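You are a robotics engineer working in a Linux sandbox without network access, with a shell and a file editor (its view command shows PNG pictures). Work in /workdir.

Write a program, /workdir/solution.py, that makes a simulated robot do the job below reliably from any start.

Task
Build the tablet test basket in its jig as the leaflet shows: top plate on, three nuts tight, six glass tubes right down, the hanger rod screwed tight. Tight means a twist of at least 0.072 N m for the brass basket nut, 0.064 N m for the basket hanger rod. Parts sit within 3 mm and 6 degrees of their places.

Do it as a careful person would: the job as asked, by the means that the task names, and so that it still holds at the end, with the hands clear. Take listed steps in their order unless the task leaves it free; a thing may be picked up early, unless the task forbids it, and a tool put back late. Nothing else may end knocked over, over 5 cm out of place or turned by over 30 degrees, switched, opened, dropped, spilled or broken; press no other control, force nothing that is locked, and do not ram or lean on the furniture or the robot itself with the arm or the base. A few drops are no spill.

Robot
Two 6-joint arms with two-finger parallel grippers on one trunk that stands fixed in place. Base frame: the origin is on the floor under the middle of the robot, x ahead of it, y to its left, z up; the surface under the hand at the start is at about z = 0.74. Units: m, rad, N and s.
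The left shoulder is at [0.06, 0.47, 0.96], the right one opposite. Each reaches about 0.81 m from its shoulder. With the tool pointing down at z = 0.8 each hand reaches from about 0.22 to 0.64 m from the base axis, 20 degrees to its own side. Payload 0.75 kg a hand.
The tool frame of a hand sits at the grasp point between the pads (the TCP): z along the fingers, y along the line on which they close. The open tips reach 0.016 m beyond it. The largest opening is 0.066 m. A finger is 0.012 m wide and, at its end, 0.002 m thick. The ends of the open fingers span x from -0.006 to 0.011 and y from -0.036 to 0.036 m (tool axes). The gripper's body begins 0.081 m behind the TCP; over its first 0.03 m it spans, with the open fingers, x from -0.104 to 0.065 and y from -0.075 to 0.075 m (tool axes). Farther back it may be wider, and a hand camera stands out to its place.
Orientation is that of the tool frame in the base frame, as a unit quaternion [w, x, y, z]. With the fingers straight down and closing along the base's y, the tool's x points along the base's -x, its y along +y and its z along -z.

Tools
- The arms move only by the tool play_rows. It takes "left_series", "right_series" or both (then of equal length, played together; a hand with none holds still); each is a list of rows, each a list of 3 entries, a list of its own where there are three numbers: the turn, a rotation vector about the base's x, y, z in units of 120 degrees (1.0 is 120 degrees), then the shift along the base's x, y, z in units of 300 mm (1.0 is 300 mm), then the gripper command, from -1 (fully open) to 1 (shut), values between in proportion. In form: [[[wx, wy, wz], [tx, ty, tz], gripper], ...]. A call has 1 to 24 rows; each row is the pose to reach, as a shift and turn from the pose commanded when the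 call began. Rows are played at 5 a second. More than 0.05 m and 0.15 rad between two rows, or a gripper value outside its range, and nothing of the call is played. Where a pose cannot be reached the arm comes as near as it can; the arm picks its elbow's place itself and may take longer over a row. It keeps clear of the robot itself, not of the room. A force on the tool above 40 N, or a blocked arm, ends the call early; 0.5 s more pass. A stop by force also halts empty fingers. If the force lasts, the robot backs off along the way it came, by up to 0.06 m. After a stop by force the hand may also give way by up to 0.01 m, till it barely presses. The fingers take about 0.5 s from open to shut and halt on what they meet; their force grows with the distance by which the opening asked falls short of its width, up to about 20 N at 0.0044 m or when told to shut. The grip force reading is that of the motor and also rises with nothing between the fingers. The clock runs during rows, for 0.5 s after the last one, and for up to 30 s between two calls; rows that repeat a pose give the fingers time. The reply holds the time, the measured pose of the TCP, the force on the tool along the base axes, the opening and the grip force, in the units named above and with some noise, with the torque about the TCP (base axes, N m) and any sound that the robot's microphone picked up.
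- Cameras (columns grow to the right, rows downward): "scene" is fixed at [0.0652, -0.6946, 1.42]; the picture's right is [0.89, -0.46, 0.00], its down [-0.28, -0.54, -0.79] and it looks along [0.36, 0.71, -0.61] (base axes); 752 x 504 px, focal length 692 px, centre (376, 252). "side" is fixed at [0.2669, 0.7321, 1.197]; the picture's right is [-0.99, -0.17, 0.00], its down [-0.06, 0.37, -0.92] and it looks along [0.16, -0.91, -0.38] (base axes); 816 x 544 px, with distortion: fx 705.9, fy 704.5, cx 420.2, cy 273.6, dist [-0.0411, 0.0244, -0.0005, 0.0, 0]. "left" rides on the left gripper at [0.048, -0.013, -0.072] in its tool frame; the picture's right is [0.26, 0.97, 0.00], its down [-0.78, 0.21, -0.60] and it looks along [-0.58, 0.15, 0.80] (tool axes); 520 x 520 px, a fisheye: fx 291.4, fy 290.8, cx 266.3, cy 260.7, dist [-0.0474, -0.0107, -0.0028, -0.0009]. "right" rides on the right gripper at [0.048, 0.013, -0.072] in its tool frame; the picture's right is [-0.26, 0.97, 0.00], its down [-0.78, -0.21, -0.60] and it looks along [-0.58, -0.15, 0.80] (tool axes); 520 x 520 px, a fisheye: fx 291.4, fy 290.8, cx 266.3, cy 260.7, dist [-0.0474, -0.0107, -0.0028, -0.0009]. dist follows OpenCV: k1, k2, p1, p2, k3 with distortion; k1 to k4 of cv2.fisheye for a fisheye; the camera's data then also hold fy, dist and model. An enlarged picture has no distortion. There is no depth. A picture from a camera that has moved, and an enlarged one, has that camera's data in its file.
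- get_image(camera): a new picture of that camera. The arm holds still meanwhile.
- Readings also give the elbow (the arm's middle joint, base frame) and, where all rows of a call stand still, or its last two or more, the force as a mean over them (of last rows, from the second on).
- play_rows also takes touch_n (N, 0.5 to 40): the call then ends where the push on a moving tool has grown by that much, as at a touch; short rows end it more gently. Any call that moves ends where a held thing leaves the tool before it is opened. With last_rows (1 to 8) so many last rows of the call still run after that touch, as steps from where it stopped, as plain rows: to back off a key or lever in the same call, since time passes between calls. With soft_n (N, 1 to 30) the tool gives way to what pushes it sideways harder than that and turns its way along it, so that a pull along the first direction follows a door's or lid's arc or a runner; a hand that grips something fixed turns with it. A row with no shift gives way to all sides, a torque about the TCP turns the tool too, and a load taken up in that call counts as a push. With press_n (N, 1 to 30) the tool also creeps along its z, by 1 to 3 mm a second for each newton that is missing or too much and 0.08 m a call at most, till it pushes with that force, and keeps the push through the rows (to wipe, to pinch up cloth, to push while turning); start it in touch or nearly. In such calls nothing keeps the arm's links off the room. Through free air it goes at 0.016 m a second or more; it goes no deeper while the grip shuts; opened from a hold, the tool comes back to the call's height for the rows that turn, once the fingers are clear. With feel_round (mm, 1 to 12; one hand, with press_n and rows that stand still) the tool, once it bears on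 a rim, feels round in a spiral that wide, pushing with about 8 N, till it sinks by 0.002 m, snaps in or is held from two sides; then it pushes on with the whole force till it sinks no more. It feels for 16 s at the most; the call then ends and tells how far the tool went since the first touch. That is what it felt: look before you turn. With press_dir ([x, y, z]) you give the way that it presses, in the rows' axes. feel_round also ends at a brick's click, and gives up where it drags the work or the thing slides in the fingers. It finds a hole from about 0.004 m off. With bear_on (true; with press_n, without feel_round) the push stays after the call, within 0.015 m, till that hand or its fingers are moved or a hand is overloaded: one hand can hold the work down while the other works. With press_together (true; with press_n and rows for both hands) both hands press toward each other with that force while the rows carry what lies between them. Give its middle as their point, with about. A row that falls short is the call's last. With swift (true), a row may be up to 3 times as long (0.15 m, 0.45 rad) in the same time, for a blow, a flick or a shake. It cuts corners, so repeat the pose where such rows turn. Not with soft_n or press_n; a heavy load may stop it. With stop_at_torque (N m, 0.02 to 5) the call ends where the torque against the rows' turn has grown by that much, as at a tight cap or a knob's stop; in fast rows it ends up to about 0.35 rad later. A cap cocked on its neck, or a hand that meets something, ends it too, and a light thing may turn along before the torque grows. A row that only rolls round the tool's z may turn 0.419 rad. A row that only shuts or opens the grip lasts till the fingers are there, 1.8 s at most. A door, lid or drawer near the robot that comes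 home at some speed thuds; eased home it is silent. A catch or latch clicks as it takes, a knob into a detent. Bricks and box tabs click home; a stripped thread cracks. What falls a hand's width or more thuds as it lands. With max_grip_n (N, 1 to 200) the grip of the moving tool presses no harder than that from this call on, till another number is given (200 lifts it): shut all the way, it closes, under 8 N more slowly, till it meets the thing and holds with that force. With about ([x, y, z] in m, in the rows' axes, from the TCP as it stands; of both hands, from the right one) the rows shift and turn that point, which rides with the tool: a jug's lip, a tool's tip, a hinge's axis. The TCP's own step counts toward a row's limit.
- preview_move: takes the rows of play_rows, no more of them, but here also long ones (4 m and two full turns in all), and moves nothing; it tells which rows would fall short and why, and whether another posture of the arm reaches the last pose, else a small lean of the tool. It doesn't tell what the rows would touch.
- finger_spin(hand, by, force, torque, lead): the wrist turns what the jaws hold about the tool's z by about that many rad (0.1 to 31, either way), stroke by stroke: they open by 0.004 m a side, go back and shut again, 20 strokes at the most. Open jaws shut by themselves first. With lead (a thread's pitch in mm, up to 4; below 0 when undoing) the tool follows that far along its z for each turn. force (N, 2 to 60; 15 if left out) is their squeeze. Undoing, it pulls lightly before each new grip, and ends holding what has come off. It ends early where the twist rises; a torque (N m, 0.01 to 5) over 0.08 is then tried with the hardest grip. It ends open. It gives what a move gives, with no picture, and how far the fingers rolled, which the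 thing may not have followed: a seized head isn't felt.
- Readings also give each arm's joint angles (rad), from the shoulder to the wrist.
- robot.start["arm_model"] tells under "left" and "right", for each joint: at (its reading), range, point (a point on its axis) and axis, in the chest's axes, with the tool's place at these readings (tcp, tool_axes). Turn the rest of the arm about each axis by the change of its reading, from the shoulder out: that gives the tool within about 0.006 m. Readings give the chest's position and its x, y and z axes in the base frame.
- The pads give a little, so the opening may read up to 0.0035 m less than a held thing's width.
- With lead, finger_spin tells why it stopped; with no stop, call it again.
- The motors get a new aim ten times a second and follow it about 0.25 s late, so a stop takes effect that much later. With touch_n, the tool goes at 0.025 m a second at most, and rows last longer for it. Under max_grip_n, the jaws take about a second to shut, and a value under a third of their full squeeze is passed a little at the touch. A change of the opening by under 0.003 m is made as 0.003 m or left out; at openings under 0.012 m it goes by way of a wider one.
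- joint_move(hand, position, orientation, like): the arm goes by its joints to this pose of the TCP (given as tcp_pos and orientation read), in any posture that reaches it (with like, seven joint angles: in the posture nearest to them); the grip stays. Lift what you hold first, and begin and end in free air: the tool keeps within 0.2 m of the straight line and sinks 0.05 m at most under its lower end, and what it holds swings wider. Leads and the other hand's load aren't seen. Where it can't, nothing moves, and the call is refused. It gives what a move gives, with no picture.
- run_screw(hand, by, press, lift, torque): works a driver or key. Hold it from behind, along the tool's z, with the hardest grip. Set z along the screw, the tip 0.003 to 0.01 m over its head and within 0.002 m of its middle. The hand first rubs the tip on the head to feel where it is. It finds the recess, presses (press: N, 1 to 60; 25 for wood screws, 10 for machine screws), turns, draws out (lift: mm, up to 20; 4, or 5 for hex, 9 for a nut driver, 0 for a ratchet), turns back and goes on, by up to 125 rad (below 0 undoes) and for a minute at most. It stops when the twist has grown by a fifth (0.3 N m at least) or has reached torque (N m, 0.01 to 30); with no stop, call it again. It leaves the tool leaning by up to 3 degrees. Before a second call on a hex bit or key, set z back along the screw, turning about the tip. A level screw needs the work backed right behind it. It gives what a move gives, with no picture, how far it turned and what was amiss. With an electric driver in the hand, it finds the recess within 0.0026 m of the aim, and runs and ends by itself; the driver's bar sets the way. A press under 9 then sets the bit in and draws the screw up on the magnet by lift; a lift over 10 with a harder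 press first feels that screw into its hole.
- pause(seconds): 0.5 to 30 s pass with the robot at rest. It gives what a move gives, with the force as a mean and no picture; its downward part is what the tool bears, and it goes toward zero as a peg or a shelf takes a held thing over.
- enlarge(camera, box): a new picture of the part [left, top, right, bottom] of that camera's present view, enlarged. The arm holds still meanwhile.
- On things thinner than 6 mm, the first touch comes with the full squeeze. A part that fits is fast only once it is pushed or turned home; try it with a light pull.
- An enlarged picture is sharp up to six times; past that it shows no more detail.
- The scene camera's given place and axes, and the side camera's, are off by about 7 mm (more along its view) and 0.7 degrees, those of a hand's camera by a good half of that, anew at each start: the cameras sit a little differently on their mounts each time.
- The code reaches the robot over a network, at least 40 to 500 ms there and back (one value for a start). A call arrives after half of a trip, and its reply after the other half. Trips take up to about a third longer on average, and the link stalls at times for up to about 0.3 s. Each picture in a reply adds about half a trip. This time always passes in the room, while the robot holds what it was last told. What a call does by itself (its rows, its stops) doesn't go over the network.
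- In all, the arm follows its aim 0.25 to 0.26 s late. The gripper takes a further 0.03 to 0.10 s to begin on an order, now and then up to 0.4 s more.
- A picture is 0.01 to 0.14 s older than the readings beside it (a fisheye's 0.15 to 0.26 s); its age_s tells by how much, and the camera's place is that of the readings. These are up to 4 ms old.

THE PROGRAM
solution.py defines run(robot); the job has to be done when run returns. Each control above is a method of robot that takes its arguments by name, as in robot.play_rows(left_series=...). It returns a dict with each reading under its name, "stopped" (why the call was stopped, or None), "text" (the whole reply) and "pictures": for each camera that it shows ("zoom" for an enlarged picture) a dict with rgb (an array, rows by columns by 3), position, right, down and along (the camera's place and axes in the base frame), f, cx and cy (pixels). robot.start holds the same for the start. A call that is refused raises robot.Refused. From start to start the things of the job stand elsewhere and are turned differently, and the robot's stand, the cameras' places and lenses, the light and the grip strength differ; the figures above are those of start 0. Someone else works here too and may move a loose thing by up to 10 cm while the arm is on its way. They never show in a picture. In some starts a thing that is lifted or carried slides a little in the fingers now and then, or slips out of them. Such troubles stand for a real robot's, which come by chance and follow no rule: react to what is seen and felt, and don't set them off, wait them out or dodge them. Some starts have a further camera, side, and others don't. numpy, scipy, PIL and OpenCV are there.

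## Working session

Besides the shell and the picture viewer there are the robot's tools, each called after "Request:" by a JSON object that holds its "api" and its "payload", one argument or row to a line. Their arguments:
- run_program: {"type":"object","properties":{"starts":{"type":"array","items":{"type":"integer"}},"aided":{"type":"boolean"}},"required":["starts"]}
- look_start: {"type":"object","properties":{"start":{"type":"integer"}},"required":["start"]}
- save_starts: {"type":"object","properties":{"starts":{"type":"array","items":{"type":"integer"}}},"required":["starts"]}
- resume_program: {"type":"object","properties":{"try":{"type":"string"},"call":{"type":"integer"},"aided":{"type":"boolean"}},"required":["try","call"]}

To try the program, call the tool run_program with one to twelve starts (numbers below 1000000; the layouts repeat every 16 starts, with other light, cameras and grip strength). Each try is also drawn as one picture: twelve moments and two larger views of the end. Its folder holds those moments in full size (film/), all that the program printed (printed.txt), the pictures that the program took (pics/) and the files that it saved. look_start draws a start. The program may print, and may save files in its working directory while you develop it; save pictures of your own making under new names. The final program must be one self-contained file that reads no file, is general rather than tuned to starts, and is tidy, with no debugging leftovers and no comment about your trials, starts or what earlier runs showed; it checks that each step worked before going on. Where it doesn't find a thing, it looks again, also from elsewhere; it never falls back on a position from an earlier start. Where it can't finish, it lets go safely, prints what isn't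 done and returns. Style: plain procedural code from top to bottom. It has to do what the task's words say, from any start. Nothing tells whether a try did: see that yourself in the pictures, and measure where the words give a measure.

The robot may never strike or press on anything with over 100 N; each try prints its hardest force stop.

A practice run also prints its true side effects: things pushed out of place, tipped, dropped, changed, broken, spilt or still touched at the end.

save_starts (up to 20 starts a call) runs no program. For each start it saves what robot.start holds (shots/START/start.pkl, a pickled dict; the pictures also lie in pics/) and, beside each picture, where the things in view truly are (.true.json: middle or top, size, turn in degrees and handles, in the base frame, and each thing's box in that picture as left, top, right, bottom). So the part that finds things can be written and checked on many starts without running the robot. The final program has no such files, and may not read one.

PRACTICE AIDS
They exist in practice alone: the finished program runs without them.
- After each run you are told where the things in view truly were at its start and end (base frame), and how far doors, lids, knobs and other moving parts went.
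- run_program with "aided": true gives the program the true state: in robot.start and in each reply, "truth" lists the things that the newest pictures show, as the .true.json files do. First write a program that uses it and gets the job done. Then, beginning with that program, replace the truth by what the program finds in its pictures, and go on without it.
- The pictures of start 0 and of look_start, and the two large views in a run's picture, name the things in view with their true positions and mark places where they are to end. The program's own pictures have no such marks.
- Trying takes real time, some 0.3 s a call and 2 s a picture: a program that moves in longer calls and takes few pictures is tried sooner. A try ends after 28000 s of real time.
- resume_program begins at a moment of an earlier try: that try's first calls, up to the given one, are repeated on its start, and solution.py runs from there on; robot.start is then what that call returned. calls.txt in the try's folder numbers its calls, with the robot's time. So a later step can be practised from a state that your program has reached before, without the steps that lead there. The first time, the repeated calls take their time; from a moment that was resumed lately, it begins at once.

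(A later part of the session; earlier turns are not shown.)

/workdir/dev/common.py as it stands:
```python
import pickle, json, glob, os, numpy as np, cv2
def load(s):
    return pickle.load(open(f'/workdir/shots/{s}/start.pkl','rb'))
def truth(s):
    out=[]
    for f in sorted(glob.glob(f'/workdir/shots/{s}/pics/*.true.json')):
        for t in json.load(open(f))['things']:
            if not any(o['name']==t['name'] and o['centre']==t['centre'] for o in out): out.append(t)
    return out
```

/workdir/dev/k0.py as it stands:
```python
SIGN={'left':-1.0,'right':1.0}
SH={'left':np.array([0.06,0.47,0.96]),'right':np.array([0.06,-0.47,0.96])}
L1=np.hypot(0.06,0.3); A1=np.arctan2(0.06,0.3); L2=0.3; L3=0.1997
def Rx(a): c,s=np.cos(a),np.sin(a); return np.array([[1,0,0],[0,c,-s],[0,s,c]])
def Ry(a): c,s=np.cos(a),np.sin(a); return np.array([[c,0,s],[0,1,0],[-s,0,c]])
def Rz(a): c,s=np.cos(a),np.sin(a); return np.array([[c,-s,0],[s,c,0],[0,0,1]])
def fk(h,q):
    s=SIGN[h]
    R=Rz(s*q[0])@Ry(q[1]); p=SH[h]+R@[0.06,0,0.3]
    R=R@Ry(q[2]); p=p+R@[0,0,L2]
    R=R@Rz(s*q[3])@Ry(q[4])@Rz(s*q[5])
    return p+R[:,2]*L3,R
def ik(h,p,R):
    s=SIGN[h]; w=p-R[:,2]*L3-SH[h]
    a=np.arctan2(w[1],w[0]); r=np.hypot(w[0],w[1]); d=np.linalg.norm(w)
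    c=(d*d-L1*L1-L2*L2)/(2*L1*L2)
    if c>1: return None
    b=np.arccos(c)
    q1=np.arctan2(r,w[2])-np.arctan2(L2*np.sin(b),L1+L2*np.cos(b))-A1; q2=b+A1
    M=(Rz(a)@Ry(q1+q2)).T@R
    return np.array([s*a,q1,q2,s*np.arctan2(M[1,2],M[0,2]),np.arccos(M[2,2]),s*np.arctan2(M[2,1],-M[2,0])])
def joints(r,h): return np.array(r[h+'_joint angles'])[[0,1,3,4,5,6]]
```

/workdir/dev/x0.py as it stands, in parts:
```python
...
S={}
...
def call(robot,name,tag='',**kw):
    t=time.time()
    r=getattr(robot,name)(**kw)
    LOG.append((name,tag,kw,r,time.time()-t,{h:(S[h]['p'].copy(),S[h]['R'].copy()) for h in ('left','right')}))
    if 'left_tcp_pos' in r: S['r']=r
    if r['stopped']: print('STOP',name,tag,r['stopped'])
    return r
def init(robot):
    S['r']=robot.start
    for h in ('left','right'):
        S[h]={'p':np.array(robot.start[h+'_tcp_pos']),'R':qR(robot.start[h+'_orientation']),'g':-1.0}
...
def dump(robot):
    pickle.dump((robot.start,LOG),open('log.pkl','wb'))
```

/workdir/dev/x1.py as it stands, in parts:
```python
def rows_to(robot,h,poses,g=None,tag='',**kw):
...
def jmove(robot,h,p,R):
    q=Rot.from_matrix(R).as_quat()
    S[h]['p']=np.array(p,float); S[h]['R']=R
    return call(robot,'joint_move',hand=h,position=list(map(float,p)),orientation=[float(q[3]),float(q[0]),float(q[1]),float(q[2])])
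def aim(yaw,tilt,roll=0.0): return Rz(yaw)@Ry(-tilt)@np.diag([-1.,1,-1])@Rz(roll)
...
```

Request:
{"api": "run_program", "payload": {
  "starts": [5,7,12],
  "aided": true
}}

```text
start 5: the program ran to its end; ended at 105 s after 94 calls; force stops 0; side effects: none; picture: runs/005_start5/film.png
truly, at the start (base frame, m): basket top plate middle [0.293, 0.216, 0.752], turned 9.0 degrees; glass basket tube middle [0.277, -0.105, 0.787], turned -83.0 degrees; glass basket tube middle [0.283, -0.157, 0.787], turned -83.0 degrees; glass basket tube middle [0.289, -0.209, 0.787], turned -83.0 degrees; glass basket tube middle [0.484, 0.064, 0.779], turned -36.0 degrees; glass basket tube middle [0.471, -0.144, 0.779], turned 156.0 degrees; glass basket tube middle [0.348, -0.202, 0.787], turned -83.0 degrees; brass basket nut middle [0.452, 0.419, 0.746], turned -151.0 degrees; brass basket nut middle [0.388, 0.3, 0.746], turned 9.0 degrees; brass basket nut middle [0.284, 0.11, 0.746], turned 99.0 degrees; basket hanger rod middle [0.461, 0.193, 0.79], turned 88.0 degrees; basket frame middle [0.392, 0.08, 0.788], turned -90.0 degrees; tube draining board middle [0.313, -0.154, 0.751], turned -83.0 degrees; basket leaflet middle [0.633, -0.024, 0.873], turned -88.0 degrees; hanger stand middle [0.461, 0.193, 0.753], turned -92.0 degrees; red hose plug middle [0.318, 0.555, 0.747], turned -180.0 degrees
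truly, at the end (base frame, m): basket top plate middle [0.293, 0.216, 0.752], turned 9.0 degrees; glass basket tube middle [0.277, -0.105, 0.787], turned -83.0 degrees; glass basket tube middle [0.283, -0.157, 0.787], turned -83.0 degrees; glass basket tube middle [0.289, -0.209, 0.787], turned -83.0 degrees; glass basket tube middle [0.484, 0.064, 0.779], turned -36.0 degrees; glass basket tube middle [0.471, -0.144, 0.779], turned 156.0 degrees; glass basket tube middle [0.348, -0.202, 0.787], turned -83.0 degrees; brass basket nut middle [0.452, 0.419, 0.746], turned -151.0 degrees; brass basket nut middle [0.388, 0.3, 0.746], turned 9.0 degrees; brass basket nut middle [0.284, 0.11, 0.746], turned 99.0 degrees; basket hanger rod middle [0.461, 0.193, 0.79], turned 88.0 degrees; basket frame middle [0.392, 0.08, 0.788], turned -90.0 degrees; hanger stand middle [0.461, 0.193, 0.753], turned -92.0 degrees; basket leaflet middle [0.633, -0.024, 0.873], turned -88.0 degrees; tube draining board middle [0.313, -0.154, 0.751], turned -83.0 degrees
 F [2.9, -4.5, -0.6] w 0.0659 0.0
view t 22.8 cmd [0.3554 0.1245 0.9482] err mm [-3.1  1.6 -4.4] deg [ 0.64  0.56 -0.31] F [-4.0, 4.9, -1.5] w 0.0659 0.0
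view t 24.6 cmd [0.3335 0.0845 0.9363] err mm [  0.7   1.8 -19. ] deg [ 2.12  1.34 -0.33] F [4.1, -4.4, 0.7] w 0.0659 0.0
view t 27.5 cmd [0.3852 0.1244 0.9356] err mm [-3.   1.  -5.7] deg [0.45 0.71 0.12] F [-4.3, 4.3, -1.2] w 0.0659 0.1
view t 29.4 cmd [0.2724 0.2573 0.9313] err mm [-0.2  2.1 -7.6] deg [ 0.97  1.   -0.16] F [3.4, -2.2, 0.5] w 0.0659 0.1
view t 32.0 cmd [ 3.516e-01 -3.000e-04  8.942e-01] err mm [  1.4   2.7 -10.4] deg [ 0.89  0.56 -0.3 ] F [-4.5, 7.4, -1.3] w 0.0659 0.1
view t 33.9 cmd [0.3775 0.1506 0.9506] err mm [ -0.4  -0.3 -19.2] deg [1.55 1.62 0.23] F [3.5, -4.2, -0.9] w 0.0659 0.0
view t 40.1 cmd [0.3013 0.0626 0.8968] err mm [-0.8 -6.5 -9. ] deg [-1.06  0.45 -0.47] F [-3.7, -8.8, -0.9] w 0.0659 0.1
view t 42.0 cmd [ 0.3728 -0.0404  0.9591] err mm [ -2.5  -4.3 -23.5] deg [-2.06  1.43  0.28] F [3.1, 4.8, -0.4] w 0.0659 0.1
view t 44.4 cmd [ 0.3956 -0.0064  0.9312] err mm [-1.  -1.6 -9.3] deg [-1.22  0.61  0.22] F [-5.5, -6.4, -1.0] w 0.0659 0.1
view t 46.7 cmd [0.3153 0.0206 0.9661] err mm [  0.3  -2.3 -23.9] deg [-2.33  1.34  0.16] F [2.7, 6.2, 0.1] w 0.0659 0.1
view t 49.5 cmd [0.2642 0.0341 0.9291] err mm [ 0.1 -3.5 -7.8] deg [-1.03  0.33 -0.46] F [-1.4, -5.0, -0.6] w 0.0659 0.0
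view t 52.1 cmd [0.3708 0.013  0.9226] err mm [-2.8 -4.  -9.4] deg [-1.37  0.58  0.44] F [-5.0, -7.5, -1.3] w 0.0659 0.0
view t 54.4 cmd [0.3317 0.041  0.9154] err mm [ 0.2 -2.4 -8.9] deg [-1.03  0.54 -0.36] F [-4.9, -10.8, -2.0] w 0.0659 0.1
view t 55.6 cmd [ 0.355  -0.0137  0.9628] err mm [ -3.1  -1.2 -23.9] deg [-2.48  1.36  0.18] F [4.6, 7.4, 0.5] w 0.0659 0.1
view t 56.9 cmd [ 0.3815 -0.0034  0.949 ] err mm [-1.1 -2.7 -7.2] deg [-0.9   0.75  0.08] F [-6.0, -9.1, -1.7] w 0.0659 0.1
view t 59.3 cmd [0.2936 0.0355 0.8851] err mm [ -1.6  -4.9 -25.5] deg [-2.68  1.36 -0.3 ] F [3.7, 6.4, -1.1] w 0.0659 0.0
view t 62.5 cmd [ 0.3358 -0.0179  0.9601] err mm [-2.3  0.1 -7.9] deg [-1.04  0.47  0.35] F [-4.1, -6.8, -1.1] w 0.0659 0.1
view t 64.6 cmd [0.2094 0.0767 0.9005] err mm [-0.4 -0.9 -7.2] deg [-0.66  0.3  -0.21] F [-0.4, 2.7, 2.8] w 0.0659 0.0
view t 66.9 cmd [0.3496 0.015  0.9323] err mm [-2.3 -2.5 -9.6] deg [-1.07  0.38  0.09] F [-5.2, -9.2, -2.5] w 0.0659 0.2
view t 69.3 cmd [0.3902 0.0252 0.8928] err mm [ -2.9  -0.3 -10. ] deg [-0.78  0.64 -0.35] F [1.3, 3.6, 1.7] w 0.0659 0.1
wall 178.2290027141571

start 7: the program ran to its end; ended at 164 s after 94 calls; force stops 0; side effects: none; picture: runs/005_start7/film.png
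truly, at the start (base frame, m): basket top plate middle [0.363, 0.112, 0.752], turned 109.0 degrees; glass basket tube middle [0.322, -0.201, 0.787], turned 144.0 degrees; glass basket tube middle [0.307, -0.261, 0.787], turned -64.0 degrees; glass basket tube middle [0.362, -0.391, 0.779], turned 68.0 degrees; glass basket tube middle [0.535, -0.16, 0.779], turned 20.0 degrees; glass basket tube middle [0.361, -0.234, 0.787], turned -64.0 degrees; glass basket tube middle [0.384, -0.281, 0.787], turned -64.0 degrees; brass basket nut middle [0.485, 0.27, 0.746], turned 73.0 degrees; brass basket nut middle [0.495, 0.197, 0.746], turned -80.0 degrees; brass basket nut middle [0.479, 0.068, 0.746], turned 105.0 degrees; basket hanger rod middle [0.565, -0.021, 0.79], turned 96.0 degrees; basket frame middle [0.442, -0.07, 0.788], turned -90.0 degrees; hanger stand middle [0.565, -0.021, 0.753], turned -84.0 degrees; red hose plug middle [0.368, 0.405, 0.747], turned 180.0 degrees; blue hose plug middle [0.33, 0.423, 0.747], turned 180.0 degrees; basket leaflet middle [0.71, 0.015, 0.873], turned -90.0 degrees
truly, at the end (base frame, m): basket top plate middle [0.363, 0.112, 0.752], turned 109.0 degrees; glass basket tube middle [0.322, -0.201, 0.787], turned 144.0 degrees; glass basket tube middle [0.307, -0.261, 0.787], turned -64.0 degrees; glass basket tube middle [0.362, -0.391, 0.779], turned 68.0 degrees; glass basket tube middle [0.535, -0.16, 0.779], turned 20.0 degrees; glass basket tube middle [0.361, -0.234, 0.787], turned -64.0 degrees; glass basket tube middle [0.384, -0.281, 0.787], turned -64.0 degrees; brass basket nut middle [0.485, 0.27, 0.746], turned 73.0 degrees; brass basket nut middle [0.495, 0.197, 0.746], turned -80.0 degrees; brass basket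 nut middle [0.479, 0.068, 0.746], turned 105.0 degrees; basket hanger rod middle [0.565, -0.021, 0.79], turned 96.0 degrees; basket frame middle [0.442, -0.07, 0.788], turned -90.0 degrees; hanger stand middle [0.565, -0.021, 0.753], turned -84.0 degrees; tube draining board middle [0.334, -0.248, 0.751], turned -64.0 degrees; red hose plug middle [0.368, 0.405, 0.747], turned 180.0 degrees; basket leaflet middle [0.71, 0.015, 0.873], turned -90.0 degrees
 F [4.0, -4.8, -0.8] w 0.066 0.0
view t 37.5 cmd [0.4238 0.0163 0.9514] err mm [ 0.2  2.8 -8.5] deg [ 0.75  0.58 -0.05] F [-5.4, 8.6, -2.5] w 0.066 0.1
view t 41.4 cmd [ 0.3026 -0.0361  0.9214] err mm [  0.    2.4 -26.8] deg [2.38 1.26 0.58] F [2.6, -7.4, -1.5] w 0.066 0.1
view t 45.8 cmd [0.3603 0.0065 0.9606] err mm [-1.9  1.  -7.8] deg [0.75 0.58 0.18] F [-4.6, 7.0, -1.3] w 0.066 0.1
view t 50.5 cmd [0.3074 0.0791 0.9694] err mm [  0.6   0.2 -18.7] deg [ 1.85  1.16 -0.34] F [3.0, -4.5, -0.4] w 0.066 0.0
view t 53.7 cmd [0.3543 0.0032 0.9666] err mm [-0.3  1.6 -7.4] deg [0.63 0.71 0.3 ] F [-4.4, 7.2, -2.7] w 0.066 0.0
view t 57.0 cmd [0.3755 0.047  0.9355] err mm [ -2.3   1.  -22.8] deg [2.3 1.7 0.1] F [3.3, -5.4, -0.6] w 0.066 0.1
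view t 65.6 cmd [ 0.3332 -0.0226  0.9275] err mm [-1.  -4.7 -8.2] deg [-0.77  0.35 -0.22] F [-4.1, -6.3, -1.9] w 0.066 0.1
view t 68.3 cmd [ 0.3424 -0.1387  0.8883] err mm [ -3.6  -2.8 -16.6] deg [-1.72  1.55 -0.1 ] F [3.3, 4.6, -1.4] w 0.066 0.0
view t 71.0 cmd [ 0.3797 -0.1069  0.9189] err mm [-1.  -4.  -6.3] deg [-0.7   0.41  0.05] F [-4.3, -5.2, -1.1] w 0.066 0.0
view t 74.3 cmd [ 0.3055 -0.0643  0.884 ] err mm [ -0.9  -2.  -19.7] deg [-2.07  1.23  0.32] F [4.2, 4.6, -2.2] w 0.066 0.0
view t 78.3 cmd [ 0.3818 -0.2211  0.9682] err mm [ -3.3  -0.1 -14.7] deg [-1.36  1.65  0.49] F [-1.7, -0.6, -3.0] w 0.066 0.1
view t 82.6 cmd [ 0.4075 -0.1415  0.9045] err mm [-1.4 -2.3 -3.5] deg [-0.79  0.44 -0.48] F [-0.7, -1.6, 0.9] w 0.066 0.0
view t 85.1 cmd [ 0.4141 -0.063   0.9474] err mm [-1.6 -1.8 -6.9] deg [-0.77  0.52  0.02] F [-5.3, -6.1, -2.4] w 0.066 0.1
view t 88.0 cmd [ 0.3423 -0.1311  0.8921] err mm [  0.4  -2.8 -18.1] deg [-1.93  1.36 -0.35] F [3.6, 4.2, -0.8] w 0.066 0.0
view t 91.7 cmd [ 0.4239 -0.0153  0.937 ] err mm [-3.  -0.6 -8.7] deg [-0.99  0.45  0.57] F [-5.6, -6.0, 0.0] w 0.066 0.0
view t 96.2 cmd [ 0.372  -0.1362  0.9443] err mm [ -1.4   0.6 -18.5] deg [-1.87  1.53  0.04] F [4.5, 5.5, -0.6] w 0.066 0.1
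view t 101.5 cmd [ 0.3796 -0.1739  0.94  ] err mm [-3.2 -2.2 -5.6] deg [-0.55  0.64  0.33] F [-3.9, -3.7, -1.8] w 0.066 0.1
view t 105.9 cmd [ 0.3201 -0.135   0.957 ] err mm [  0.3  -1.5 -18.2] deg [-1.78  1.36 -0.04] F [2.3, 3.3, -1.8] w 0.066 0.1
view t 109.3 cmd [ 0.4495 -0.0903  0.9107] err mm [-2.5 -2.2 -8. ] deg [-0.74  0.85  0.56] F [-5.6, -5.5, -1.2] w 0.066 0.1
view t 111.8 cmd [ 0.4502 -0.1799  0.9597] err mm [ -0.9  -0.5 -20.4] deg [-1.69  2.24  0.08] F [6.0, 4.1, 0.6] w 0.066 0.0
wall 230.21966457366943

start 12: the program ran to its end; ended at 145 s after 94 calls; force stops 0; side effects: none; picture: runs/005_start12/film.png
truly, at the start (base frame, m): basket top plate middle [0.339, 0.189, 0.752], turned -161.0 degrees; glass basket tube middle [0.35, -0.099, 0.787], turned -92.0 degrees; glass basket tube middle [0.349, -0.151, 0.787], turned -92.0 degrees; glass basket tube middle [0.374, -0.279, 0.779], turned 136.0 degrees; glass basket tube middle [0.496, -0.075, 0.779], turned 42.0 degrees; glass basket tube middle [0.409, -0.153, 0.787], turned -92.0 degrees; glass basket tube middle [0.512, -0.216, 0.779], turned -56.0 degrees; brass basket nut middle [0.349, 0.315, 0.746], turned 60.0 degrees; brass basket nut middle [0.563, 0.14, 0.746], turned -20.0 degrees; brass basket nut middle [0.551, 0.076, 0.746], turned -131.0 degrees; basket hanger rod middle [0.579, 0.205, 0.79], turned 100.0 degrees; basket frame middle [0.442, 0.03, 0.788], turned -90.0 degrees; tube draining board middle [0.379, -0.152, 0.751], turned -92.0 degrees; hanger stand middle [0.579, 0.205, 0.753], turned -80.0 degrees; basket leaflet middle [0.711, -0.057, 0.873], turned -89.0 degrees; yellow hose plug middle [0.254, 0.501, 0.747], turned -180.0 degrees
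truly, at the end (base frame, m): basket top plate middle [0.339, 0.189, 0.752], turned -161.0 degrees; glass basket tube middle [0.35, -0.099, 0.787], turned -92.0 degrees; glass basket tube middle [0.349, -0.151, 0.787], turned -92.0 degrees; glass basket tube middle [0.374, -0.279, 0.779], turned 136.0 degrees; glass basket tube middle [0.496, -0.075, 0.779], turned 42.0 degrees; glass basket tube middle [0.409, -0.153, 0.787], turned -92.0 degrees; glass basket tube middle [0.512, -0.216, 0.779], turned -56.0 degrees; brass basket nut middle [0.349, 0.315, 0.746], turned 60.0 degrees; brass basket nut middle [0.563, 0.14, 0.746], turned -20.0 degrees; brass basket nut middle [0.551, 0.076, 0.746], turned -131.0 degrees; basket hanger rod middle [0.579, 0.205, 0.79], turned 100.0 degrees; basket frame middle [0.442, 0.03, 0.788], turned -90.0 degrees; hanger stand middle [0.579, 0.205, 0.753], turned -80.0 degrees; tube draining board middle [0.379, -0.152, 0.751], turned -92.0 degrees; basket leaflet middle [0.711, -0.057, 0.873], turned -89.0 degrees; red hose plug middle [0.368, 0.505, 0.747], turned -180.0 degrees
7 -0.02] F [-3.7, 4.7, -1.8] w 0.066 0.1
view t 34.2 cmd [0.3831 0.0087 0.9287] err mm [ 0.3  3.  -6.6] deg [0.75 0.61 0.59] F [-6.7, 9.7, -1.4] w 0.066 0.0
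view t 37.9 cmd [0.4003 0.1063 0.8868] err mm [ -3.4   1.3 -21.2] deg [ 1.92  1.75 -0.27] F [3.6, -3.5, -1.9] w 0.066 0.0
view t 40.6 cmd [0.309  0.0417 0.9625] err mm [ 0.7  2.6 -5.8] deg [0.85 0.46 0.44] F [-3.4, 6.3, -1.4] w 0.066 0.1
view t 43.3 cmd [0.3227 0.0903 0.8972] err mm [ -2.    1.9 -17.5] deg [ 2.15  1.35 -0.01] F [3.0, -5.7, -0.7] w 0.066 0.0
view t 46.1 cmd [0.4287 0.0884 0.9415] err mm [-3.2  1.2 -6.2] deg [0.66 0.39 0.1 ] F [-6.2, 6.9, -1.5] w 0.066 0.1
view t 48.5 cmd [0.3075 0.1558 0.9567] err mm [  1.    1.2 -15.1] deg [1.92 1.44 0.15] F [2.7, -5.6, 0.5] w 0.066 0.1
view t 54.5 cmd [0.3568 0.0154 0.9438] err mm [-2.  -1.9 -6.2] deg [-0.86  0.64 -0.06] F [-4.3, -8.4, -2.2] w 0.066 0.0
view t 57.6 cmd [ 0.3206 -0.1515  0.887 ] err mm [ -1.7  -3.  -13.3] deg [-1.71  1.29  0.03] F [2.7, 3.9, -1.9] w 0.066 0.1
view t 62.5 cmd [ 0.4172 -0.0466  0.8959] err mm [-2.4 -2.  -7.8] deg [-0.67  0.57 -0.33] F [-6.1, -7.0, -1.2] w 0.066 0.1
view t 67.6 cmd [ 0.4546 -0.0759  0.8806] err mm [ -2.2  -3.1 -25. ] deg [-2.14  2.06  0.22] F [3.6, 4.0, -0.9] w 0.066 0.0
view t 70.2 cmd [ 0.3687 -0.1221  0.9682] err mm [  0.2  -4.3 -22.1] deg [-2.08  1.58  0.16] F [-0.3, 0.2, -2.1] w 0.066 0.1
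view t 72.6 cmd [0.4027 0.014  0.9216] err mm [-1.8 -4.4 -9.2] deg [-0.99  0.82 -0.03] F [-3.3, -4.8, -1.0] w 0.066 0.1
view t 74.7 cmd [ 0.421  -0.0632  0.9644] err mm [ -2.2  -1.4 -30.3] deg [-2.44  1.92 -0.11] F [-0.6, -0.7, -2.1] w 0.066 0.1
view t 77.3 cmd [ 0.3764 -0.0371  0.9117] err mm [ -0.9  -3.8 -22.7] deg [-2.34  1.55 -0.2 ] F [2.9, 4.7, -1.4] w 0.066 0.1
view t 80.4 cmd [ 0.4081 -0.0091  0.897 ] err mm [-2.  -2.4 -7.8] deg [-0.53  0.45 -0.03] F [-6.4, -7.8, -1.0] w 0.066 0.0
view t 83.1 cmd [ 0.332  -0.1312  0.9154] err mm [ -1.8  -1.4 -13.9] deg [-1.66  1.31  0.13] F [3.2, 4.3, -1.7] w 0.066 0.0
view t 86.7 cmd [ 0.46   -0.1244  0.9459] err mm [-1.8 -0.5 -7. ] deg [-0.76  0.87  0.3 ] F [-4.6, -2.6, -0.2] w 0.066 0.1
view t 90.0 cmd [ 0.368  -0.1056  0.9075] err mm [ -0.8  -2.2 -17.9] deg [-2.    1.8  -0.36] F [3.7, 5.0, -1.5] w 0.066 0.1
view t 93.5 cmd [ 0.4457 -0.1374  0.9627] err mm [-3.  -1.5 -7.3] deg [-0.44  0.64  0.37] F [-5.6, -4.6, -2.2] w 0.066 0.1
view t 98.6 cmd [ 0.4243 -0.1328  0.9236] err mm [ -0.6  -0.  -10.8] deg [-0.78  0.87 -0.2 ] F [1.1, 0.3, 0.0] w 0.066 0.0
wall 213.5461781024933
```

```bash
cd /workdir; grep wall runs/00[5-7]*/printed.txt
```

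```text
runs/005_start12/printed.txt:wall 1798347014.0570843
runs/005_start12/printed.txt:wall 213.5461781024933
runs/005_start5/printed.txt:wall 1798347014.042963
runs/005_start5/printed.txt:wall 178.2290027141571
runs/005_start7/printed.txt:wall 1798347014.1476278
runs/005_start7/printed.txt:wall 230.21966457366943
```

```bash
cd /workdir/dev; cat x0.py k0.py > t.py; cat >> t.py <<'E'
np.set_printoptions(precision=1,suppress=True,linewidth=200)
for s in (5,12):
    st,LOG=pickle.load(open(f'../runs/005_start{s}/log.pkl','rb'))
    prev={}
    for name,tag,kw,r,dt,cmd in LOG:
        if 'left_tcp_pos' not in r: continue
        h=kw.get('hand') or ('right' if 'right_series' in kw else 'left')
        qc=ik(h,*cmd[h]); q=joints(r,h)
        if qc is None: continue
        d=qc-prev.get(h,qc); prev[h]=qc
        if tag in('sweep','pause') or s==5: print(h[0],tag[:5].ljust(5),'dq',(d*1e3).round(0),'\t err',(q-qc)*1e3, '\t q',q[1:3]*57.3, round(dt,1))
E
python3 t.py
```

```text
l       dq [0. 0. 0. 0. 0. 0.] 	 err [ 0.6 28.1 -8.4  2.   7.7 -3.4] 	 q [-19.7 116.9] 1.8
r       dq [0. 0. 0. 0. 0. 0.] 	 err [ 5.6 23.1 -6.4 -2.   5.7  7.6] 	 q [-20. 117.] 2.5
l       dq [ 558.  616. -396.    6. -265.  211.] 	 err [-7.7  6.4 11.   3.1  2.9 -8.4] 	 q [14.3 95.3] 2.1
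l       dq [ 153.   19.   74.  -97. -398. -203.] 	 err [-1.   4.3 -7.4 -1.7 13.4  7.1] 	 q [15.3 98.5] 2.1
l       dq [-330. -147.  130.  147.  289.  135.] 	 err [ 0.9 38.5 -8.6  0.8  0.  -6.2] 	 q [  8.8 105.9] 2.1
l       dq [  89.   66.   39.   28. -393. -981.] 	 err [-0.7  1.  -0.9 -6.  11.   7.7] 	 q [ 10.4 108.6] 3.0
l       dq [ 121.  192. -411.  -55.  522.  805.] 	 err [-2.8  6.7  6.5 -3.9  0.1 -8.2] 	 q [21.8 85.4] 2.1
l       dq [ 475. -212.  346. -223. -337.  711.] 	 err [ -6.4  45.  -20.1   8.4  19.   -9.8] 	 q [ 11.8 103.7] 2.1
l       dq [-543.  154. -290.  203.  394. -808.] 	 err [ 2.6 11.1  9.8 -3.  -5.8  4.9] 	 q [18.7 88.8] 2.8
l       dq [ 291. -390.  701. -167. -771. -254.] 	 err [-1.2 25.6  4.3  1.5  4.8  3.9] 	 q [ -2.8 128.7] 2.4
l       dq [-152.  413. -756.  149.  772.  176.] 	 err [ 3.6  5.1  8.5 -0.2  3.  -4.5] 	 q [19.7 85.6] 2.6
l       dq [  10.  -86.  216.  245. -388.  241.] 	 err [-3.3 44.5 -8.6 -5.8  8.7 -4.6] 	 q [17. 97.] 2.6
l       dq [  -75.   159.  -286.  -201.   378. -1033.] 	 err [2.8 7.6 6.5 3.1 0.7 2.4] 	 q [24.  81.5] 3.5
l       dq [-208. -750. 1056.  486. -651. -563.] 	 err [-5.7 26.5 -0.5 -2.2  2.5 -9.6] 	 q [-17.9 141.6] 2.5
l       dq [  429.  1096. -1515.  -541.   777.  1714.] 	 err [ -4.1  19.    1.8  -0.5  -1.5 -10.7] 	 q [44.5 54.9] 3.8
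l       dq [-215. -661.  939.  -47. -700. -376.] 	 err [ 0.4 45.5 -1.5 -0.5 -3.6  5. ] 	 q [  8.2 108.5] 2.5
l       dq [-602. -470.  153.   67.  771.  224.] 	 err [  7.6  25.1  21.6  -3.  -15.3   2.6] 	 q [-19.9 118.6] 2.8
r       dq [  926.  1239. -1301.    42.   -25.  -781.] 	 err [ -4.1  -9.5  48.5  -0.3 -18.    3.2] 	 q [49.1 45.6] 5.5
r       dq [-186. -586.  903.  -59. -812. -240.] 	 err [-3.1 31.2 18.7  4.8 -6.9 -8.5] 	 q [17.9 95.6] 2.6
r       dq [ -17.  516. -886.   63.  874.  661.] 	 err [ 0.8 16.6 -1.  -2.2  8.3 -4.3] 	 q [46.6 43.7] 3.1
r       dq [ 218. -397.  644. -247. -624.  967.] 	 err [ -5.4  42.2   1.6  10.6   3.1 -11.8] 	 q [25.3 80.8] 2.9
r       dq [  33.  250. -372.  220.  495. -996.] 	 err [-2.9  8.  11.1 -0.6 -0.8  5.3] 	 q [37.7 60. ] 3.9
r       dq [-202.   47.  -51.   47. -102.  831.] 	 err [ 0.1  6.2 17.1 -1.6  3.1 -8.9] 	 q [40.3 57.4] 3.1
r       dq [ 102.  189. -340.  -59.  296. -688.] 	 err [-2.3 17.7 -1.4  1.   6.3  2.7] 	 q [51.8 36.9] 2.9
r       dq [-134. -367.  524.  141. -333. -246.] 	 err [ 5.6 41.1  3.7 -7.8  3.5  4.3] 	 q [32.1 67.2] 1.1
r       dq [  22.  282. -475. -149.  362.  127.] 	 err [-2.5  7.  11.   2.   4.  -3.7] 	 q [46.3 40.4] 1.3
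r       dq [ 176. -269.  752.  -22. -830. -454.] 	 err [-2.4 46.6 -2.7 -0.8  5.5  3.5] 	 q [33.2 82.7] 2.2
r       dq [-110.   72. -435.   -5.  711. 1177.] 	 err [ 5.  15.7  0.1 -3.3  6.  -0.8] 	 q [35.5 57.9] 2.9
r       dq [ 407.  -24.  339. -480. -565.  114.] 	 err [ 0.4 15.  -3.9  3.9  3.7 -1.5] 	 q [34.1 77.1] 1.7
r       dq [-400.  221. -600.  487.  641.  -87.] 	 err [  2.7   3.9  25.6  -3.5 -11.5   0.5] 	 q [46.1 44.4] 2.0
r       dq [ -21.   10.  129.  -93. -291. -885.] 	 err [ 4.3 15.9  1.7  1.   2.9  7.8] 	 q [47.4 50.4] 2.4
r       dq [ -813. -1183.  1170.   113.   204.   499.] 	 err [ 16.6  18.1   7.6  -3.  -13.3   7.6] 	 q [-20.3 117.8] 3.2
l       dq [ 522.  742. -716.   -3. -126. -177.] 	 err [ 3.2 -8.6 30.2 -2.1 -7.3 11.7] 	 q [20.7 78.1] 2.7
l sweep dq [ 8.  8. -8.  8.  8.  8.] 	 err [ 2.2 -0.6 17.2 -5.1 -5.3  3.7] 	 q [21.6 76.9] 0.8
l sweep dq [ 8.  8. -8.  8.  8.  8.] 	 err [ 1.2  1.4 16.2 -3.1 -4.3  0.7] 	 q [22.2 76.4] 0.8
l sweep dq [ 8.  8. -8.  8.  8.  8.] 	 err [ 0.2  2.4 17.2 -4.1 -5.3 -1.3] 	 q [22.7 76. ] 0.7
l sweep dq [ 8.  8. -8.  8.  8.  8.] 	 err [  1.2   5.4  18.2  -5.1 -10.3  -2.3] 	 q [23.3 75.6] 0.8
l sweep dq [ 8.  8. -8.  8.  8.  8.] 	 err [  0.2   2.4  19.2  -6.1 -11.3  -5.3] 	 q [23.6 75.2] 1.5
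l sweep dq [ 8.  8. -8.  8.  8.  8.] 	 err [ -0.8   1.4  22.2  -5.1 -12.3   0.7] 	 q [24.  74.9] 0.7
l sweep dq [ 8.  8. -8.  8.  8.  8.] 	 err [-1.8  3.4 16.2 -4.1 -7.3 -2.3] 	 q [24.6 74.1] 0.7
l sweep dq [ 8.  8. -8.  8.  8.  8.] 	 err [ -2.8  -0.6  23.2  -3.1 -12.3  -5.3] 	 q [24.8 74. ] 0.8
l sweep dq [-8. -8.  8. -8. -8. -8.] 	 err [ 1.2  9.4 13.2  4.9 -0.3  1.7] 	 q [24.9 73.9] 0.8
l sweep dq [-8. -8.  8. -8. -8. -8.] 	 err [ 4.2 17.4  5.2  1.9  3.7  3.7] 	 q [24.9 73.9] 0.8
l sweep dq [-8. -8.  8. -8. -8. -8.] 	 err [ 5.2 25.4  2.2  0.9  4.7  6.7] 	 q [24.9 74.2] 0.8
l sweep dq [-8. -8.  8. -8. -8. -8.] 	 err [ 4.2 33.4 -1.8  1.9  9.7  9.7] 	 q [24.9 74.4] 1.5
l sweep dq [-8. -8.  8. -8. -8. -8.] 	 err [ 5.2 39.4 -1.8  1.9  4.7  1.7] 	 q [24.8 74.9] 1.0
l sweep dq [-8. -8.  8. -8. -8. -8.] 	 err [ 5.2 45.4 -0.8  2.9  0.7  4.7] 	 q [24.7 75.4] 0.8
l sweep dq [-8. -8.  8. -8. -8. -8.] 	 err [ 4.2 46.4  0.2  4.9  1.7  5.7] 	 q [24.3 75.9] 0.7
l sweep dq [-8. -8.  8. -8. -8. -8.] 	 err [ 3.2 45.4 -0.8  0.9  7.7  8.7] 	 q [23.8 76.3] 0.8
l sweep dq [-8. -8.  8. -8. -8. -8.] 	 err [ 3.2 45.4 -1.8  1.9 10.7  0.7] 	 q [23.3 76.7] 0.8
l sweep dq [-8. -8.  8. -8. -8. -8.] 	 err [ 4.2 42.4  0.2 -0.1  1.7  3.7] 	 q [22.7 77.3] 0.8
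l sweep dq [-8. -8.  8. -8. -8. -8.] 	 err [ 3.2 43.4 -3.8  5.9  5.7  4.7] 	 q [22.3 77.5] 1.4
l sweep dq [-8. -8.  8. -8. -8. -8.] 	 err [ 2.2 46.4 -3.8  3.9  4.7 -1.3] 	 q [22. 78.] 0.8
l sweep dq [-8. -8.  8. -8. -8. -8.] 	 err [ 5.2 44.4  1.2  0.9  4.7  4.7] 	 q [21.4 78.7] 0.7
l sweep dq [-8. -8.  8. -8. -8. -8.] 	 err [ 4.2 46.4 -1.8 -0.1  5.7  5.7] 	 q [21.1 79. ] 0.7
l sweep dq [-8. -8.  8. -8. -8. -8.] 	 err [ 3.2 44.4 -2.8  6.9  6.7  6.7] 	 q [20.5 79.4] 0.7
l sweep dq [-8. -8.  8. -8. -8. -8.] 	 err [ 3.2 41.4 -0.8  5.9  5.7 -1.3] 	 q [19.9 80. ] 0.9
l sweep dq [ 8.  8. -8.  8.  8.  8.] 	 err [-1.8 33.4  9.2 -0.1 -2.3 -7.3] 	 q [19.9 80.1] 0.8
l sweep dq [ 8.  8. -8.  8.  8.  8.] 	 err [-2.8 24.4 17.2 -0.1 -5.3 -1.3] 	 q [19.8 80.1] 1.7
l sweep dq [ 8.  8. -8.  8.  8.  8.] 	 err [-3.8 16.4  9.2  0.9  2.7 -4.3] 	 q [19.8 79.2] 0.9
l sweep dq [ 8.  8. -8.  8.  8.  8.] 	 err [-2.8  8.4  9.2 -0.1  3.7 -5.3] 	 q [19.8 78.7] 0.9
l sweep dq [ 8.  8. -8.  8.  8.  8.] 	 err [-3.8  0.4 17.2 -1.1 -4.3 -7.3] 	 q [19.8 78.7] 0.9
l sweep dq [ 8.  8. -8.  8.  8.  8.] 	 err [-1.8  4.4 16.2 -2.1 -5.3 -0.3] 	 q [20.5 78.2] 0.8
l sweep dq [ 8.  8. -8.  8.  8.  8.] 	 err [-2.8  5.4 17.2 -3.1 -6.3 -3.3] 	 q [21.  77.8] 0.8
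l sweep dq [ 8.  8. -8.  8.  8.  8.] 	 err [-1.8  4.4 16.2 -6.1 -7.3 -4.3] 	 q [21.4 77.3] 0.9
l pause dq [0. 0. 0. 0. 0. 0.] 	 err [ 2.2  5.4 14.2 -6.1 -7.3 -0.3] 	 q [21.5 77.2] 5.4
l sweep dq [ 8.  8. -8.  8.  8.  8.] 	 err [-2.8  2.4 15.2 -0.1 -5.3 -3.3] 	 q [21.8 76.8] 1.0
l sweep dq [ 8.  8. -8.  8.  8.  8.] 	 err [ 0.2  7.4 13.2 -4.1 -2.3 -4.3] 	 q [22.5 76.2] 1.1
l sweep dq [ 8.  8. -8.  8.  8.  8.] 	 err [-1.8  2.4 14.2 -2.1 -5.3 -0.3] 	 q [22.7 75.8] 1.0
l sweep dq [ 8.  8. -8.  8.  8.  8.] 	 err [-2.8  3.4 13.2 -5.1 -4.3  0.7] 	 q [23.2 75.3] 1.7
l sweep dq [ 8.  8. -8.  8.  8.  8.] 	 err [ 0.2  7.4  7.2 -7.1  2.7 -0.3] 	 q [23.9 74.5] 1.0
l sweep dq [ 8.  8. -8.  8.  8.  8.] 	 err [-2.8  3.4 15.2 -5.1 -5.3 -3.3] 	 q [24.1 74.5] 1.0
l sweep dq [ 8.  8. -8.  8.  8.  8.] 	 err [-3.8  7.4 11.2  0.9 -0.3 -5.3] 	 q [24.8 73.8] 0.8
l sweep dq [ 8.  8. -8.  8.  8.  8.] 	 err [-0.8  2.4 16.2 -3.1 -5.3 -3.3] 	 q [25.  73.6] 0.9
l sweep dq [-8. -8.  8. -8. -8. -8.] 	 err [ 3.2 12.4  1.2  2.9  5.7  2.7] 	 q [25.1 73.2] 0.9
l sweep dq [-8. -8.  8. -8. -8. -8.] 	 err [ 4.2 20.4 -6.8  1.9 12.7  2.7] 	 q [25.1 73.2] 1.7
l sweep dq [-8. -8.  8. -8. -8. -8.] 	 err [ 3.2 28.4 -6.8  0.9  6.7  4.7] 	 q [25.1 73.7] 1.0
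l sweep dq [-8. -8.  8. -8. -8. -8.] 	 err [ 4.2 36.4 -8.8  0.9 10.7  5.7] 	 q [25.1 74. ] 1.0
l sweep dq [-8. -8.  8. -8. -8. -8.] 	 err [ 2.2 44.4 -4.8  6.9  6.7  5.7] 	 q [25.1 74.7] 1.0
l sweep dq [-8. -8.  8. -8. -8. -8.] 	 err [ 3.2 47.4 -2.8  2.9  5.7 -0.3] 	 q [24.8 75.3] 1.1
l sweep dq [-8. -8.  8. -8. -8. -8.] 	 err [ 2.2 46.4 -1.8  4.9  3.7  0.7] 	 q [24.3 75.8] 1.1
l sweep dq [-8. -8.  8. -8. -8. -8.] 	 err [ 5.2 47.4 -2.8  0.9  6.7  4.7] 	 q [23.9 76.2] 1.8
l sweep dq [-8. -8.  8. -8. -8. -8.] 	 err [ 3.2 46.4 -3.8  5.9  5.7  3.7] 	 q [23.4 76.6] 1.0
l sweep dq [-8. -8.  8. -8. -8. -8.] 	 err [ 4.2 47.4 -6.8  2.9  9.7  6.7] 	 q [23.  76.9] 1.0
l sweep dq [-8. -8.  8. -8. -8. -8.] 	 err [ 3.2 45.4 -3.8  2.9  7.7  0.7] 	 q [22.4 77.5] 1.1
l sweep dq [-8. -8.  8. -8. -8. -8.] 	 err [ 4.2 48.4 -4.8  1.9  4.7  3.7] 	 q [22.1 77.9] 1.0
l sweep dq [-8. -8.  8. -8. -8. -8.] 	 err [ 7.2 49.4 -7.8  0.9 11.7  8.7] 	 q [21.7 78.2] 0.9
l sweep dq [-8. -8.  8. -8. -8. -8.] 	 err [ 6.2 43.4  0.2 -1.1  1.7  0.7] 	 q [20.9 79.1] 0.9
l sweep dq [-8. -8.  8. -8. -8. -8.] 	 err [ 3.2 44.4 -2.8 -0.1  6.7  3.7] 	 q [20.5 79.4] 1.6
l sweep dq [-8. -8.  8. -8. -8. -8.] 	 err [ 3.2 47.4 -5.8  0.9  7.7  4.7] 	 q [20.2 79.7] 0.8
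l sweep dq [ 8.  8. -8.  8.  8.  8.] 	 err [-3.8 37.4  2.2  0.9  4.7 -3.3] 	 q [20.1 79.7] 0.9
l sweep dq [ 8.  8. -8.  8.  8.  8.] 	 err [-4.8 29.4 10.2 -0.1 -1.3 -6.3] 	 q [20.1 79.7] 1.0
l sweep dq [ 8.  8. -8.  8.  8.  8.] 	 err [-3.8 21.4  8.2 -1.1  0.7 -9.3] 	 q [20.1 79.1] 1.0
l sweep dq [ 8.  8. -8.  8.  8.  8.] 	 err [-4.8 13.4  7.2  1.9  3.7 -8.3] 	 q [20.1 78.6] 0.8
l sweep dq [ 8.  8. -8.  8.  8.  8.] 	 err [-3.8  5.4 13.2 -3.1 -3.3 -7.3] 	 q [20.1 78.5] 0.9
l sweep dq [ 8.  8. -8.  8.  8.  8.] 	 err [-1.8  6.4 12.2 -7.1 -2.3 -0.3] 	 q [20.6 78. ] 1.5
l sweep dq [ 8.  8. -8.  8.  8.  8.] 	 err [-3.8  5.4 10.2 -1.1  1.7 -4.3] 	 q [21.  77.4] 0.8
l sweep dq [ 8.  8. -8.  8.  8.  8.] 	 err [-1.8  5.4 11.2 -6.1 -0.3 -4.3] 	 q [21.5 77. ] 0.8
l pause dq [0. 0. 0. 0. 0. 0.] 	 err [ 0.2  9.4  4.2 -2.1  2.7 -4.3] 	 q [21.7 76.6] 4.7
```

```bash
cd /workdir; cat dev/x0.py dev/k0.py dev/x1.py > solution.py; cat >> solution.py <<'E'
def run(robot):
    np.set_printoptions(precision=1,suppress=True,linewidth=200)
    init(robot); h='left'
    r=jmove(robot,h,[0.42,0.15,0.98],aim(-0.7,0.1)); print(r['text'])
    def sh(r,tag):
        qc=ik(h,S[h]['p'],S[h]['R'])
        print(tag,r['time'],(np.array(r[h+'_tcp_pos'])-S[h]['p'])*1e3,(joints(r,h)-qc)*1e3,r[h+'_wrist_force'])
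    for i in range(6): sh(call(robot,'pause','pause',seconds=0.5),'pause')
    for i in range(3): sh(call(robot,'pause','pause',seconds=3),'pause3')
    for i in range(6): sh(rows_to(robot,h,[(S[h]['p'],S[h]['R'])]),'still')
    for ax in (0,1,2):
        for i in range(14):
            e=np.zeros(3); e[ax]=0.0005 if ax<2 else -0.002
            sh(rows_to(robot,h,[(S[h]['p']+e,S[h]['R'])]),f'step{ax}')
    for i in range(6): sh(call(robot,'pause','pause',seconds=0.5),'pause')
    dump(robot)
E
```

```text
(no output)
```

Request:
{"api": "run_program", "payload": {
  "starts": [5]
}}

```text
start 5: the program ran to its end; ended at 61 s after 64 calls; force stops 0; side effects: none; picture: runs/006_start5/film.png
truly, at the start (base frame, m): basket top plate middle [0.293, 0.216, 0.752], turned 9.0 degrees; glass basket tube middle [0.277, -0.105, 0.787], turned -83.0 degrees; glass basket tube middle [0.283, -0.157, 0.787], turned -83.0 degrees; glass basket tube middle [0.289, -0.209, 0.787], turned -83.0 degrees; glass basket tube middle [0.484, 0.064, 0.779], turned -36.0 degrees; glass basket tube middle [0.471, -0.144, 0.779], turned 156.0 degrees; glass basket tube middle [0.348, -0.202, 0.787], turned -83.0 degrees; brass basket nut middle [0.452, 0.419, 0.746], turned -151.0 degrees; brass basket nut middle [0.388, 0.3, 0.746], turned 9.0 degrees; brass basket nut middle [0.284, 0.11, 0.746], turned 99.0 degrees; basket hanger rod middle [0.461, 0.193, 0.79], turned 88.0 degrees; basket frame middle [0.392, 0.08, 0.788], turned -90.0 degrees; tube draining board middle [0.313, -0.154, 0.751], turned -83.0 degrees; basket leaflet middle [0.633, -0.024, 0.873], turned -88.0 degrees; hanger stand middle [0.461, 0.193, 0.753], turned -92.0 degrees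; red hose plug middle [0.318, 0.555, 0.747], turned -180.0 degrees
truly, at the end (base frame, m): basket top plate middle [0.293, 0.216, 0.752], turned 9.0 degrees; glass basket tube middle [0.277, -0.105, 0.787], turned -83.0 degrees; glass basket tube middle [0.283, -0.157, 0.787], turned -83.0 degrees; glass basket tube middle [0.289, -0.209, 0.787], turned -83.0 degrees; glass basket tube middle [0.484, 0.064, 0.779], turned -36.0 degrees; glass basket tube middle [0.471, -0.144, 0.779], turned 156.0 degrees; glass basket tube middle [0.348, -0.202, 0.787], turned -83.0 degrees; brass basket nut middle [0.452, 0.419, 0.746], turned -151.0 degrees; brass basket nut middle [0.388, 0.3, 0.746], turned 9.0 degrees; brass basket nut middle [0.284, 0.11, 0.746], turned 99.0 degrees; basket hanger rod middle [0.461, 0.193, 0.79], turned 88.0 degrees; basket frame middle [0.392, 0.08, 0.788], turned -90.0 degrees; hanger stand middle [0.461, 0.193, 0.753], turned -92.0 degrees; tube draining board middle [0.313, -0.154, 0.751], turned -83.0 degrees; basket leaflet middle [0.633, -0.024, 0.873], turned -88.0 degrees
.3  2.5  6.5] [-5.4, 4.5, -1.1]
step1 35.8 [-3.1  0.1 -6.1] [ 3.6  9.   7.2 -0.4  3.2  7.3] [-3.1, 3.1, -1.4]
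step1 36.6 [-2.5  0.2 -6.3] [ 2.4 10.2  3.3 -0.5  5.9  6.2] [-4.9, 3.0, -1.5]
step1 37.4 [-2.   0.2 -6.3] [ 2.2 11.4  1.4 -0.6  6.5  5. ] [-2.6, 2.2, -1.6]
step1 38.1 [-1.3  0.6 -6.1] [ 1.  12.6 -0.4 -0.7  7.2  3.8] [0.3, -1.3, 1.1]
step1 38.9 [-1.3  0.2 -6.3] [ 1.9 13.8 -2.2 -0.8  7.9  4.6] [-0.8, -0.5, 0.8]
step1 39.7 [-1.   0.2 -6.3] [ 0.7 14.9 -4.1 -0.8  8.5  4.5] [-0.4, -0.8, 0.0]
step1 40.4 [-1.  -0.2 -6.5] [ 1.5 16.1 -3.9 -0.9  9.2  5.3] [1.0, -2.3, 2.6]
step1 41.2 [-1.2 -0.5 -6.8] [ 2.3 17.3 -5.7 -1.   9.8  6.1] [2.3, -2.3, 2.1]
step1 42.0 [-1.  -0.8 -7.1] [ 3.1 18.5 -7.6 -1.1 10.5  7. ] [2.1, -1.9, 1.1]
step1 42.7 [-1.1 -1.1 -7.3] [ 3.9 19.6 -7.4 -1.2 11.1  7.8] [1.4, -1.1, 1.5]
step1 43.5 [-1.  -0.8 -8.3] [ 2.8 20.8 -6.2 -1.3  9.8  6.6] [2.4, -2.6, 1.6]
step1 44.3 [-1.  -1.2 -8.5] [ 3.6 22.  -8.  -1.3 10.4  7.5] [2.5, -1.5, 2.1]
step2 45.0 [-0.8 -1.2 -7.5] [ 3.6 21.  -9.2 -1.3  9.6  5.5] [1.6, -2.4, 0.5]
step2 45.8 [-1.2 -1.  -7.8] [ 3.6 20.  -6.4 -1.3  8.8  5.5] [1.4, -1.8, 2.1]
step2 46.6 [-1.6 -0.5 -8.5] [ 3.6 19.  -2.5 -1.3  6.   5.5] [2.8, -2.0, 2.4]
step2 47.4 [-0.7  0.1 -6.9] [ 2.6 17.9 -5.6 -1.3  9.1  3.4] [1.7, -2.1, 2.3]
step2 48.1 [-1.   0.3 -7.5] [ 2.6 16.7 -1.6 -1.3  6.2  3.4] [1.6, -2.6, 2.7]
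step2 48.9 [-0.9  0.3 -5.9] [ 0.6 15.6 -5.5 -1.3 10.3  3.4] [2.2, -2.6, 1.2]
step2 49.6 [-0.9  0.3 -5.1] [ 0.6 14.4 -4.4 -1.3  9.4  3.4] [2.5, -1.7, 1.7]
step2 50.4 [-0.7  0.2 -3.8] [ 0.6 13.1 -8.2 -1.3 12.5  3.4] [1.0, -2.7, 1.9]
step2 51.2 [-0.7  0.1 -3.2] [ 0.6 11.8 -7.  -1.3 11.5  3.4] [0.5, -0.5, 1.9]
step2 52.0 [-1.3  0.7 -3.8] [ 0.6 10.5 -3.7 -1.3 10.6  3.4] [1.3, -0.9, 1.8]
step2 52.7 [-0.8  0.4 -2.8] [ 0.6  9.2 -6.3 -1.3  9.6  3.4] [-0.8, -0.2, 2.2]
step2 53.5 [-0.6  0.2 -1.4] [ 0.6  7.8 -6.9 -1.3 10.6  3.4] [0.6, -1.0, 1.1]
step2 54.3 [-1.   0.4 -2.4] [ 0.6  6.3 -3.5 -1.3  7.6  3.4] [-0.1, -0.1, 2.6]
step2 55.0 [-0.6  0.2 -1.2] [ 0.6  6.8 -6.  -1.3 11.5  3.4] [1.0, 0.5, 2.8]
pause 56.1 [-0.7  0.3 -1.6] [ 0.6  6.8 -6.  -1.3 11.5  3.4] [0.4, 0.4, 1.7]
pause 57.1 [-1.3  0.4 -1.8] [ 0.6  6.8 -6.  -1.3  9.5  3.4] [1.4, -0.2, 2.2]
pause 58.2 [-1.3  0.5 -2.1] [ 0.6  6.8 -4.  -1.3  9.5  3.4] [0.5, -0.7, 2.1]
pause 59.3 [-1.2  0.7 -2.5] [ 0.6  6.8 -4.  -1.3  9.5  3.4] [0.8, 0.1, 1.4]
pause 60.3 [-1.3  0.7 -2.8] [ 0.6  6.8 -2.  -1.3  9.5  3.4] [0.8, 0.1, 0.3]
pause 61.4 [-1.4  0.8 -3.1] [ 0.6  8.8 -2.  -1.3  9.5  3.4] [-0.8, -0.5, 2.1]
```

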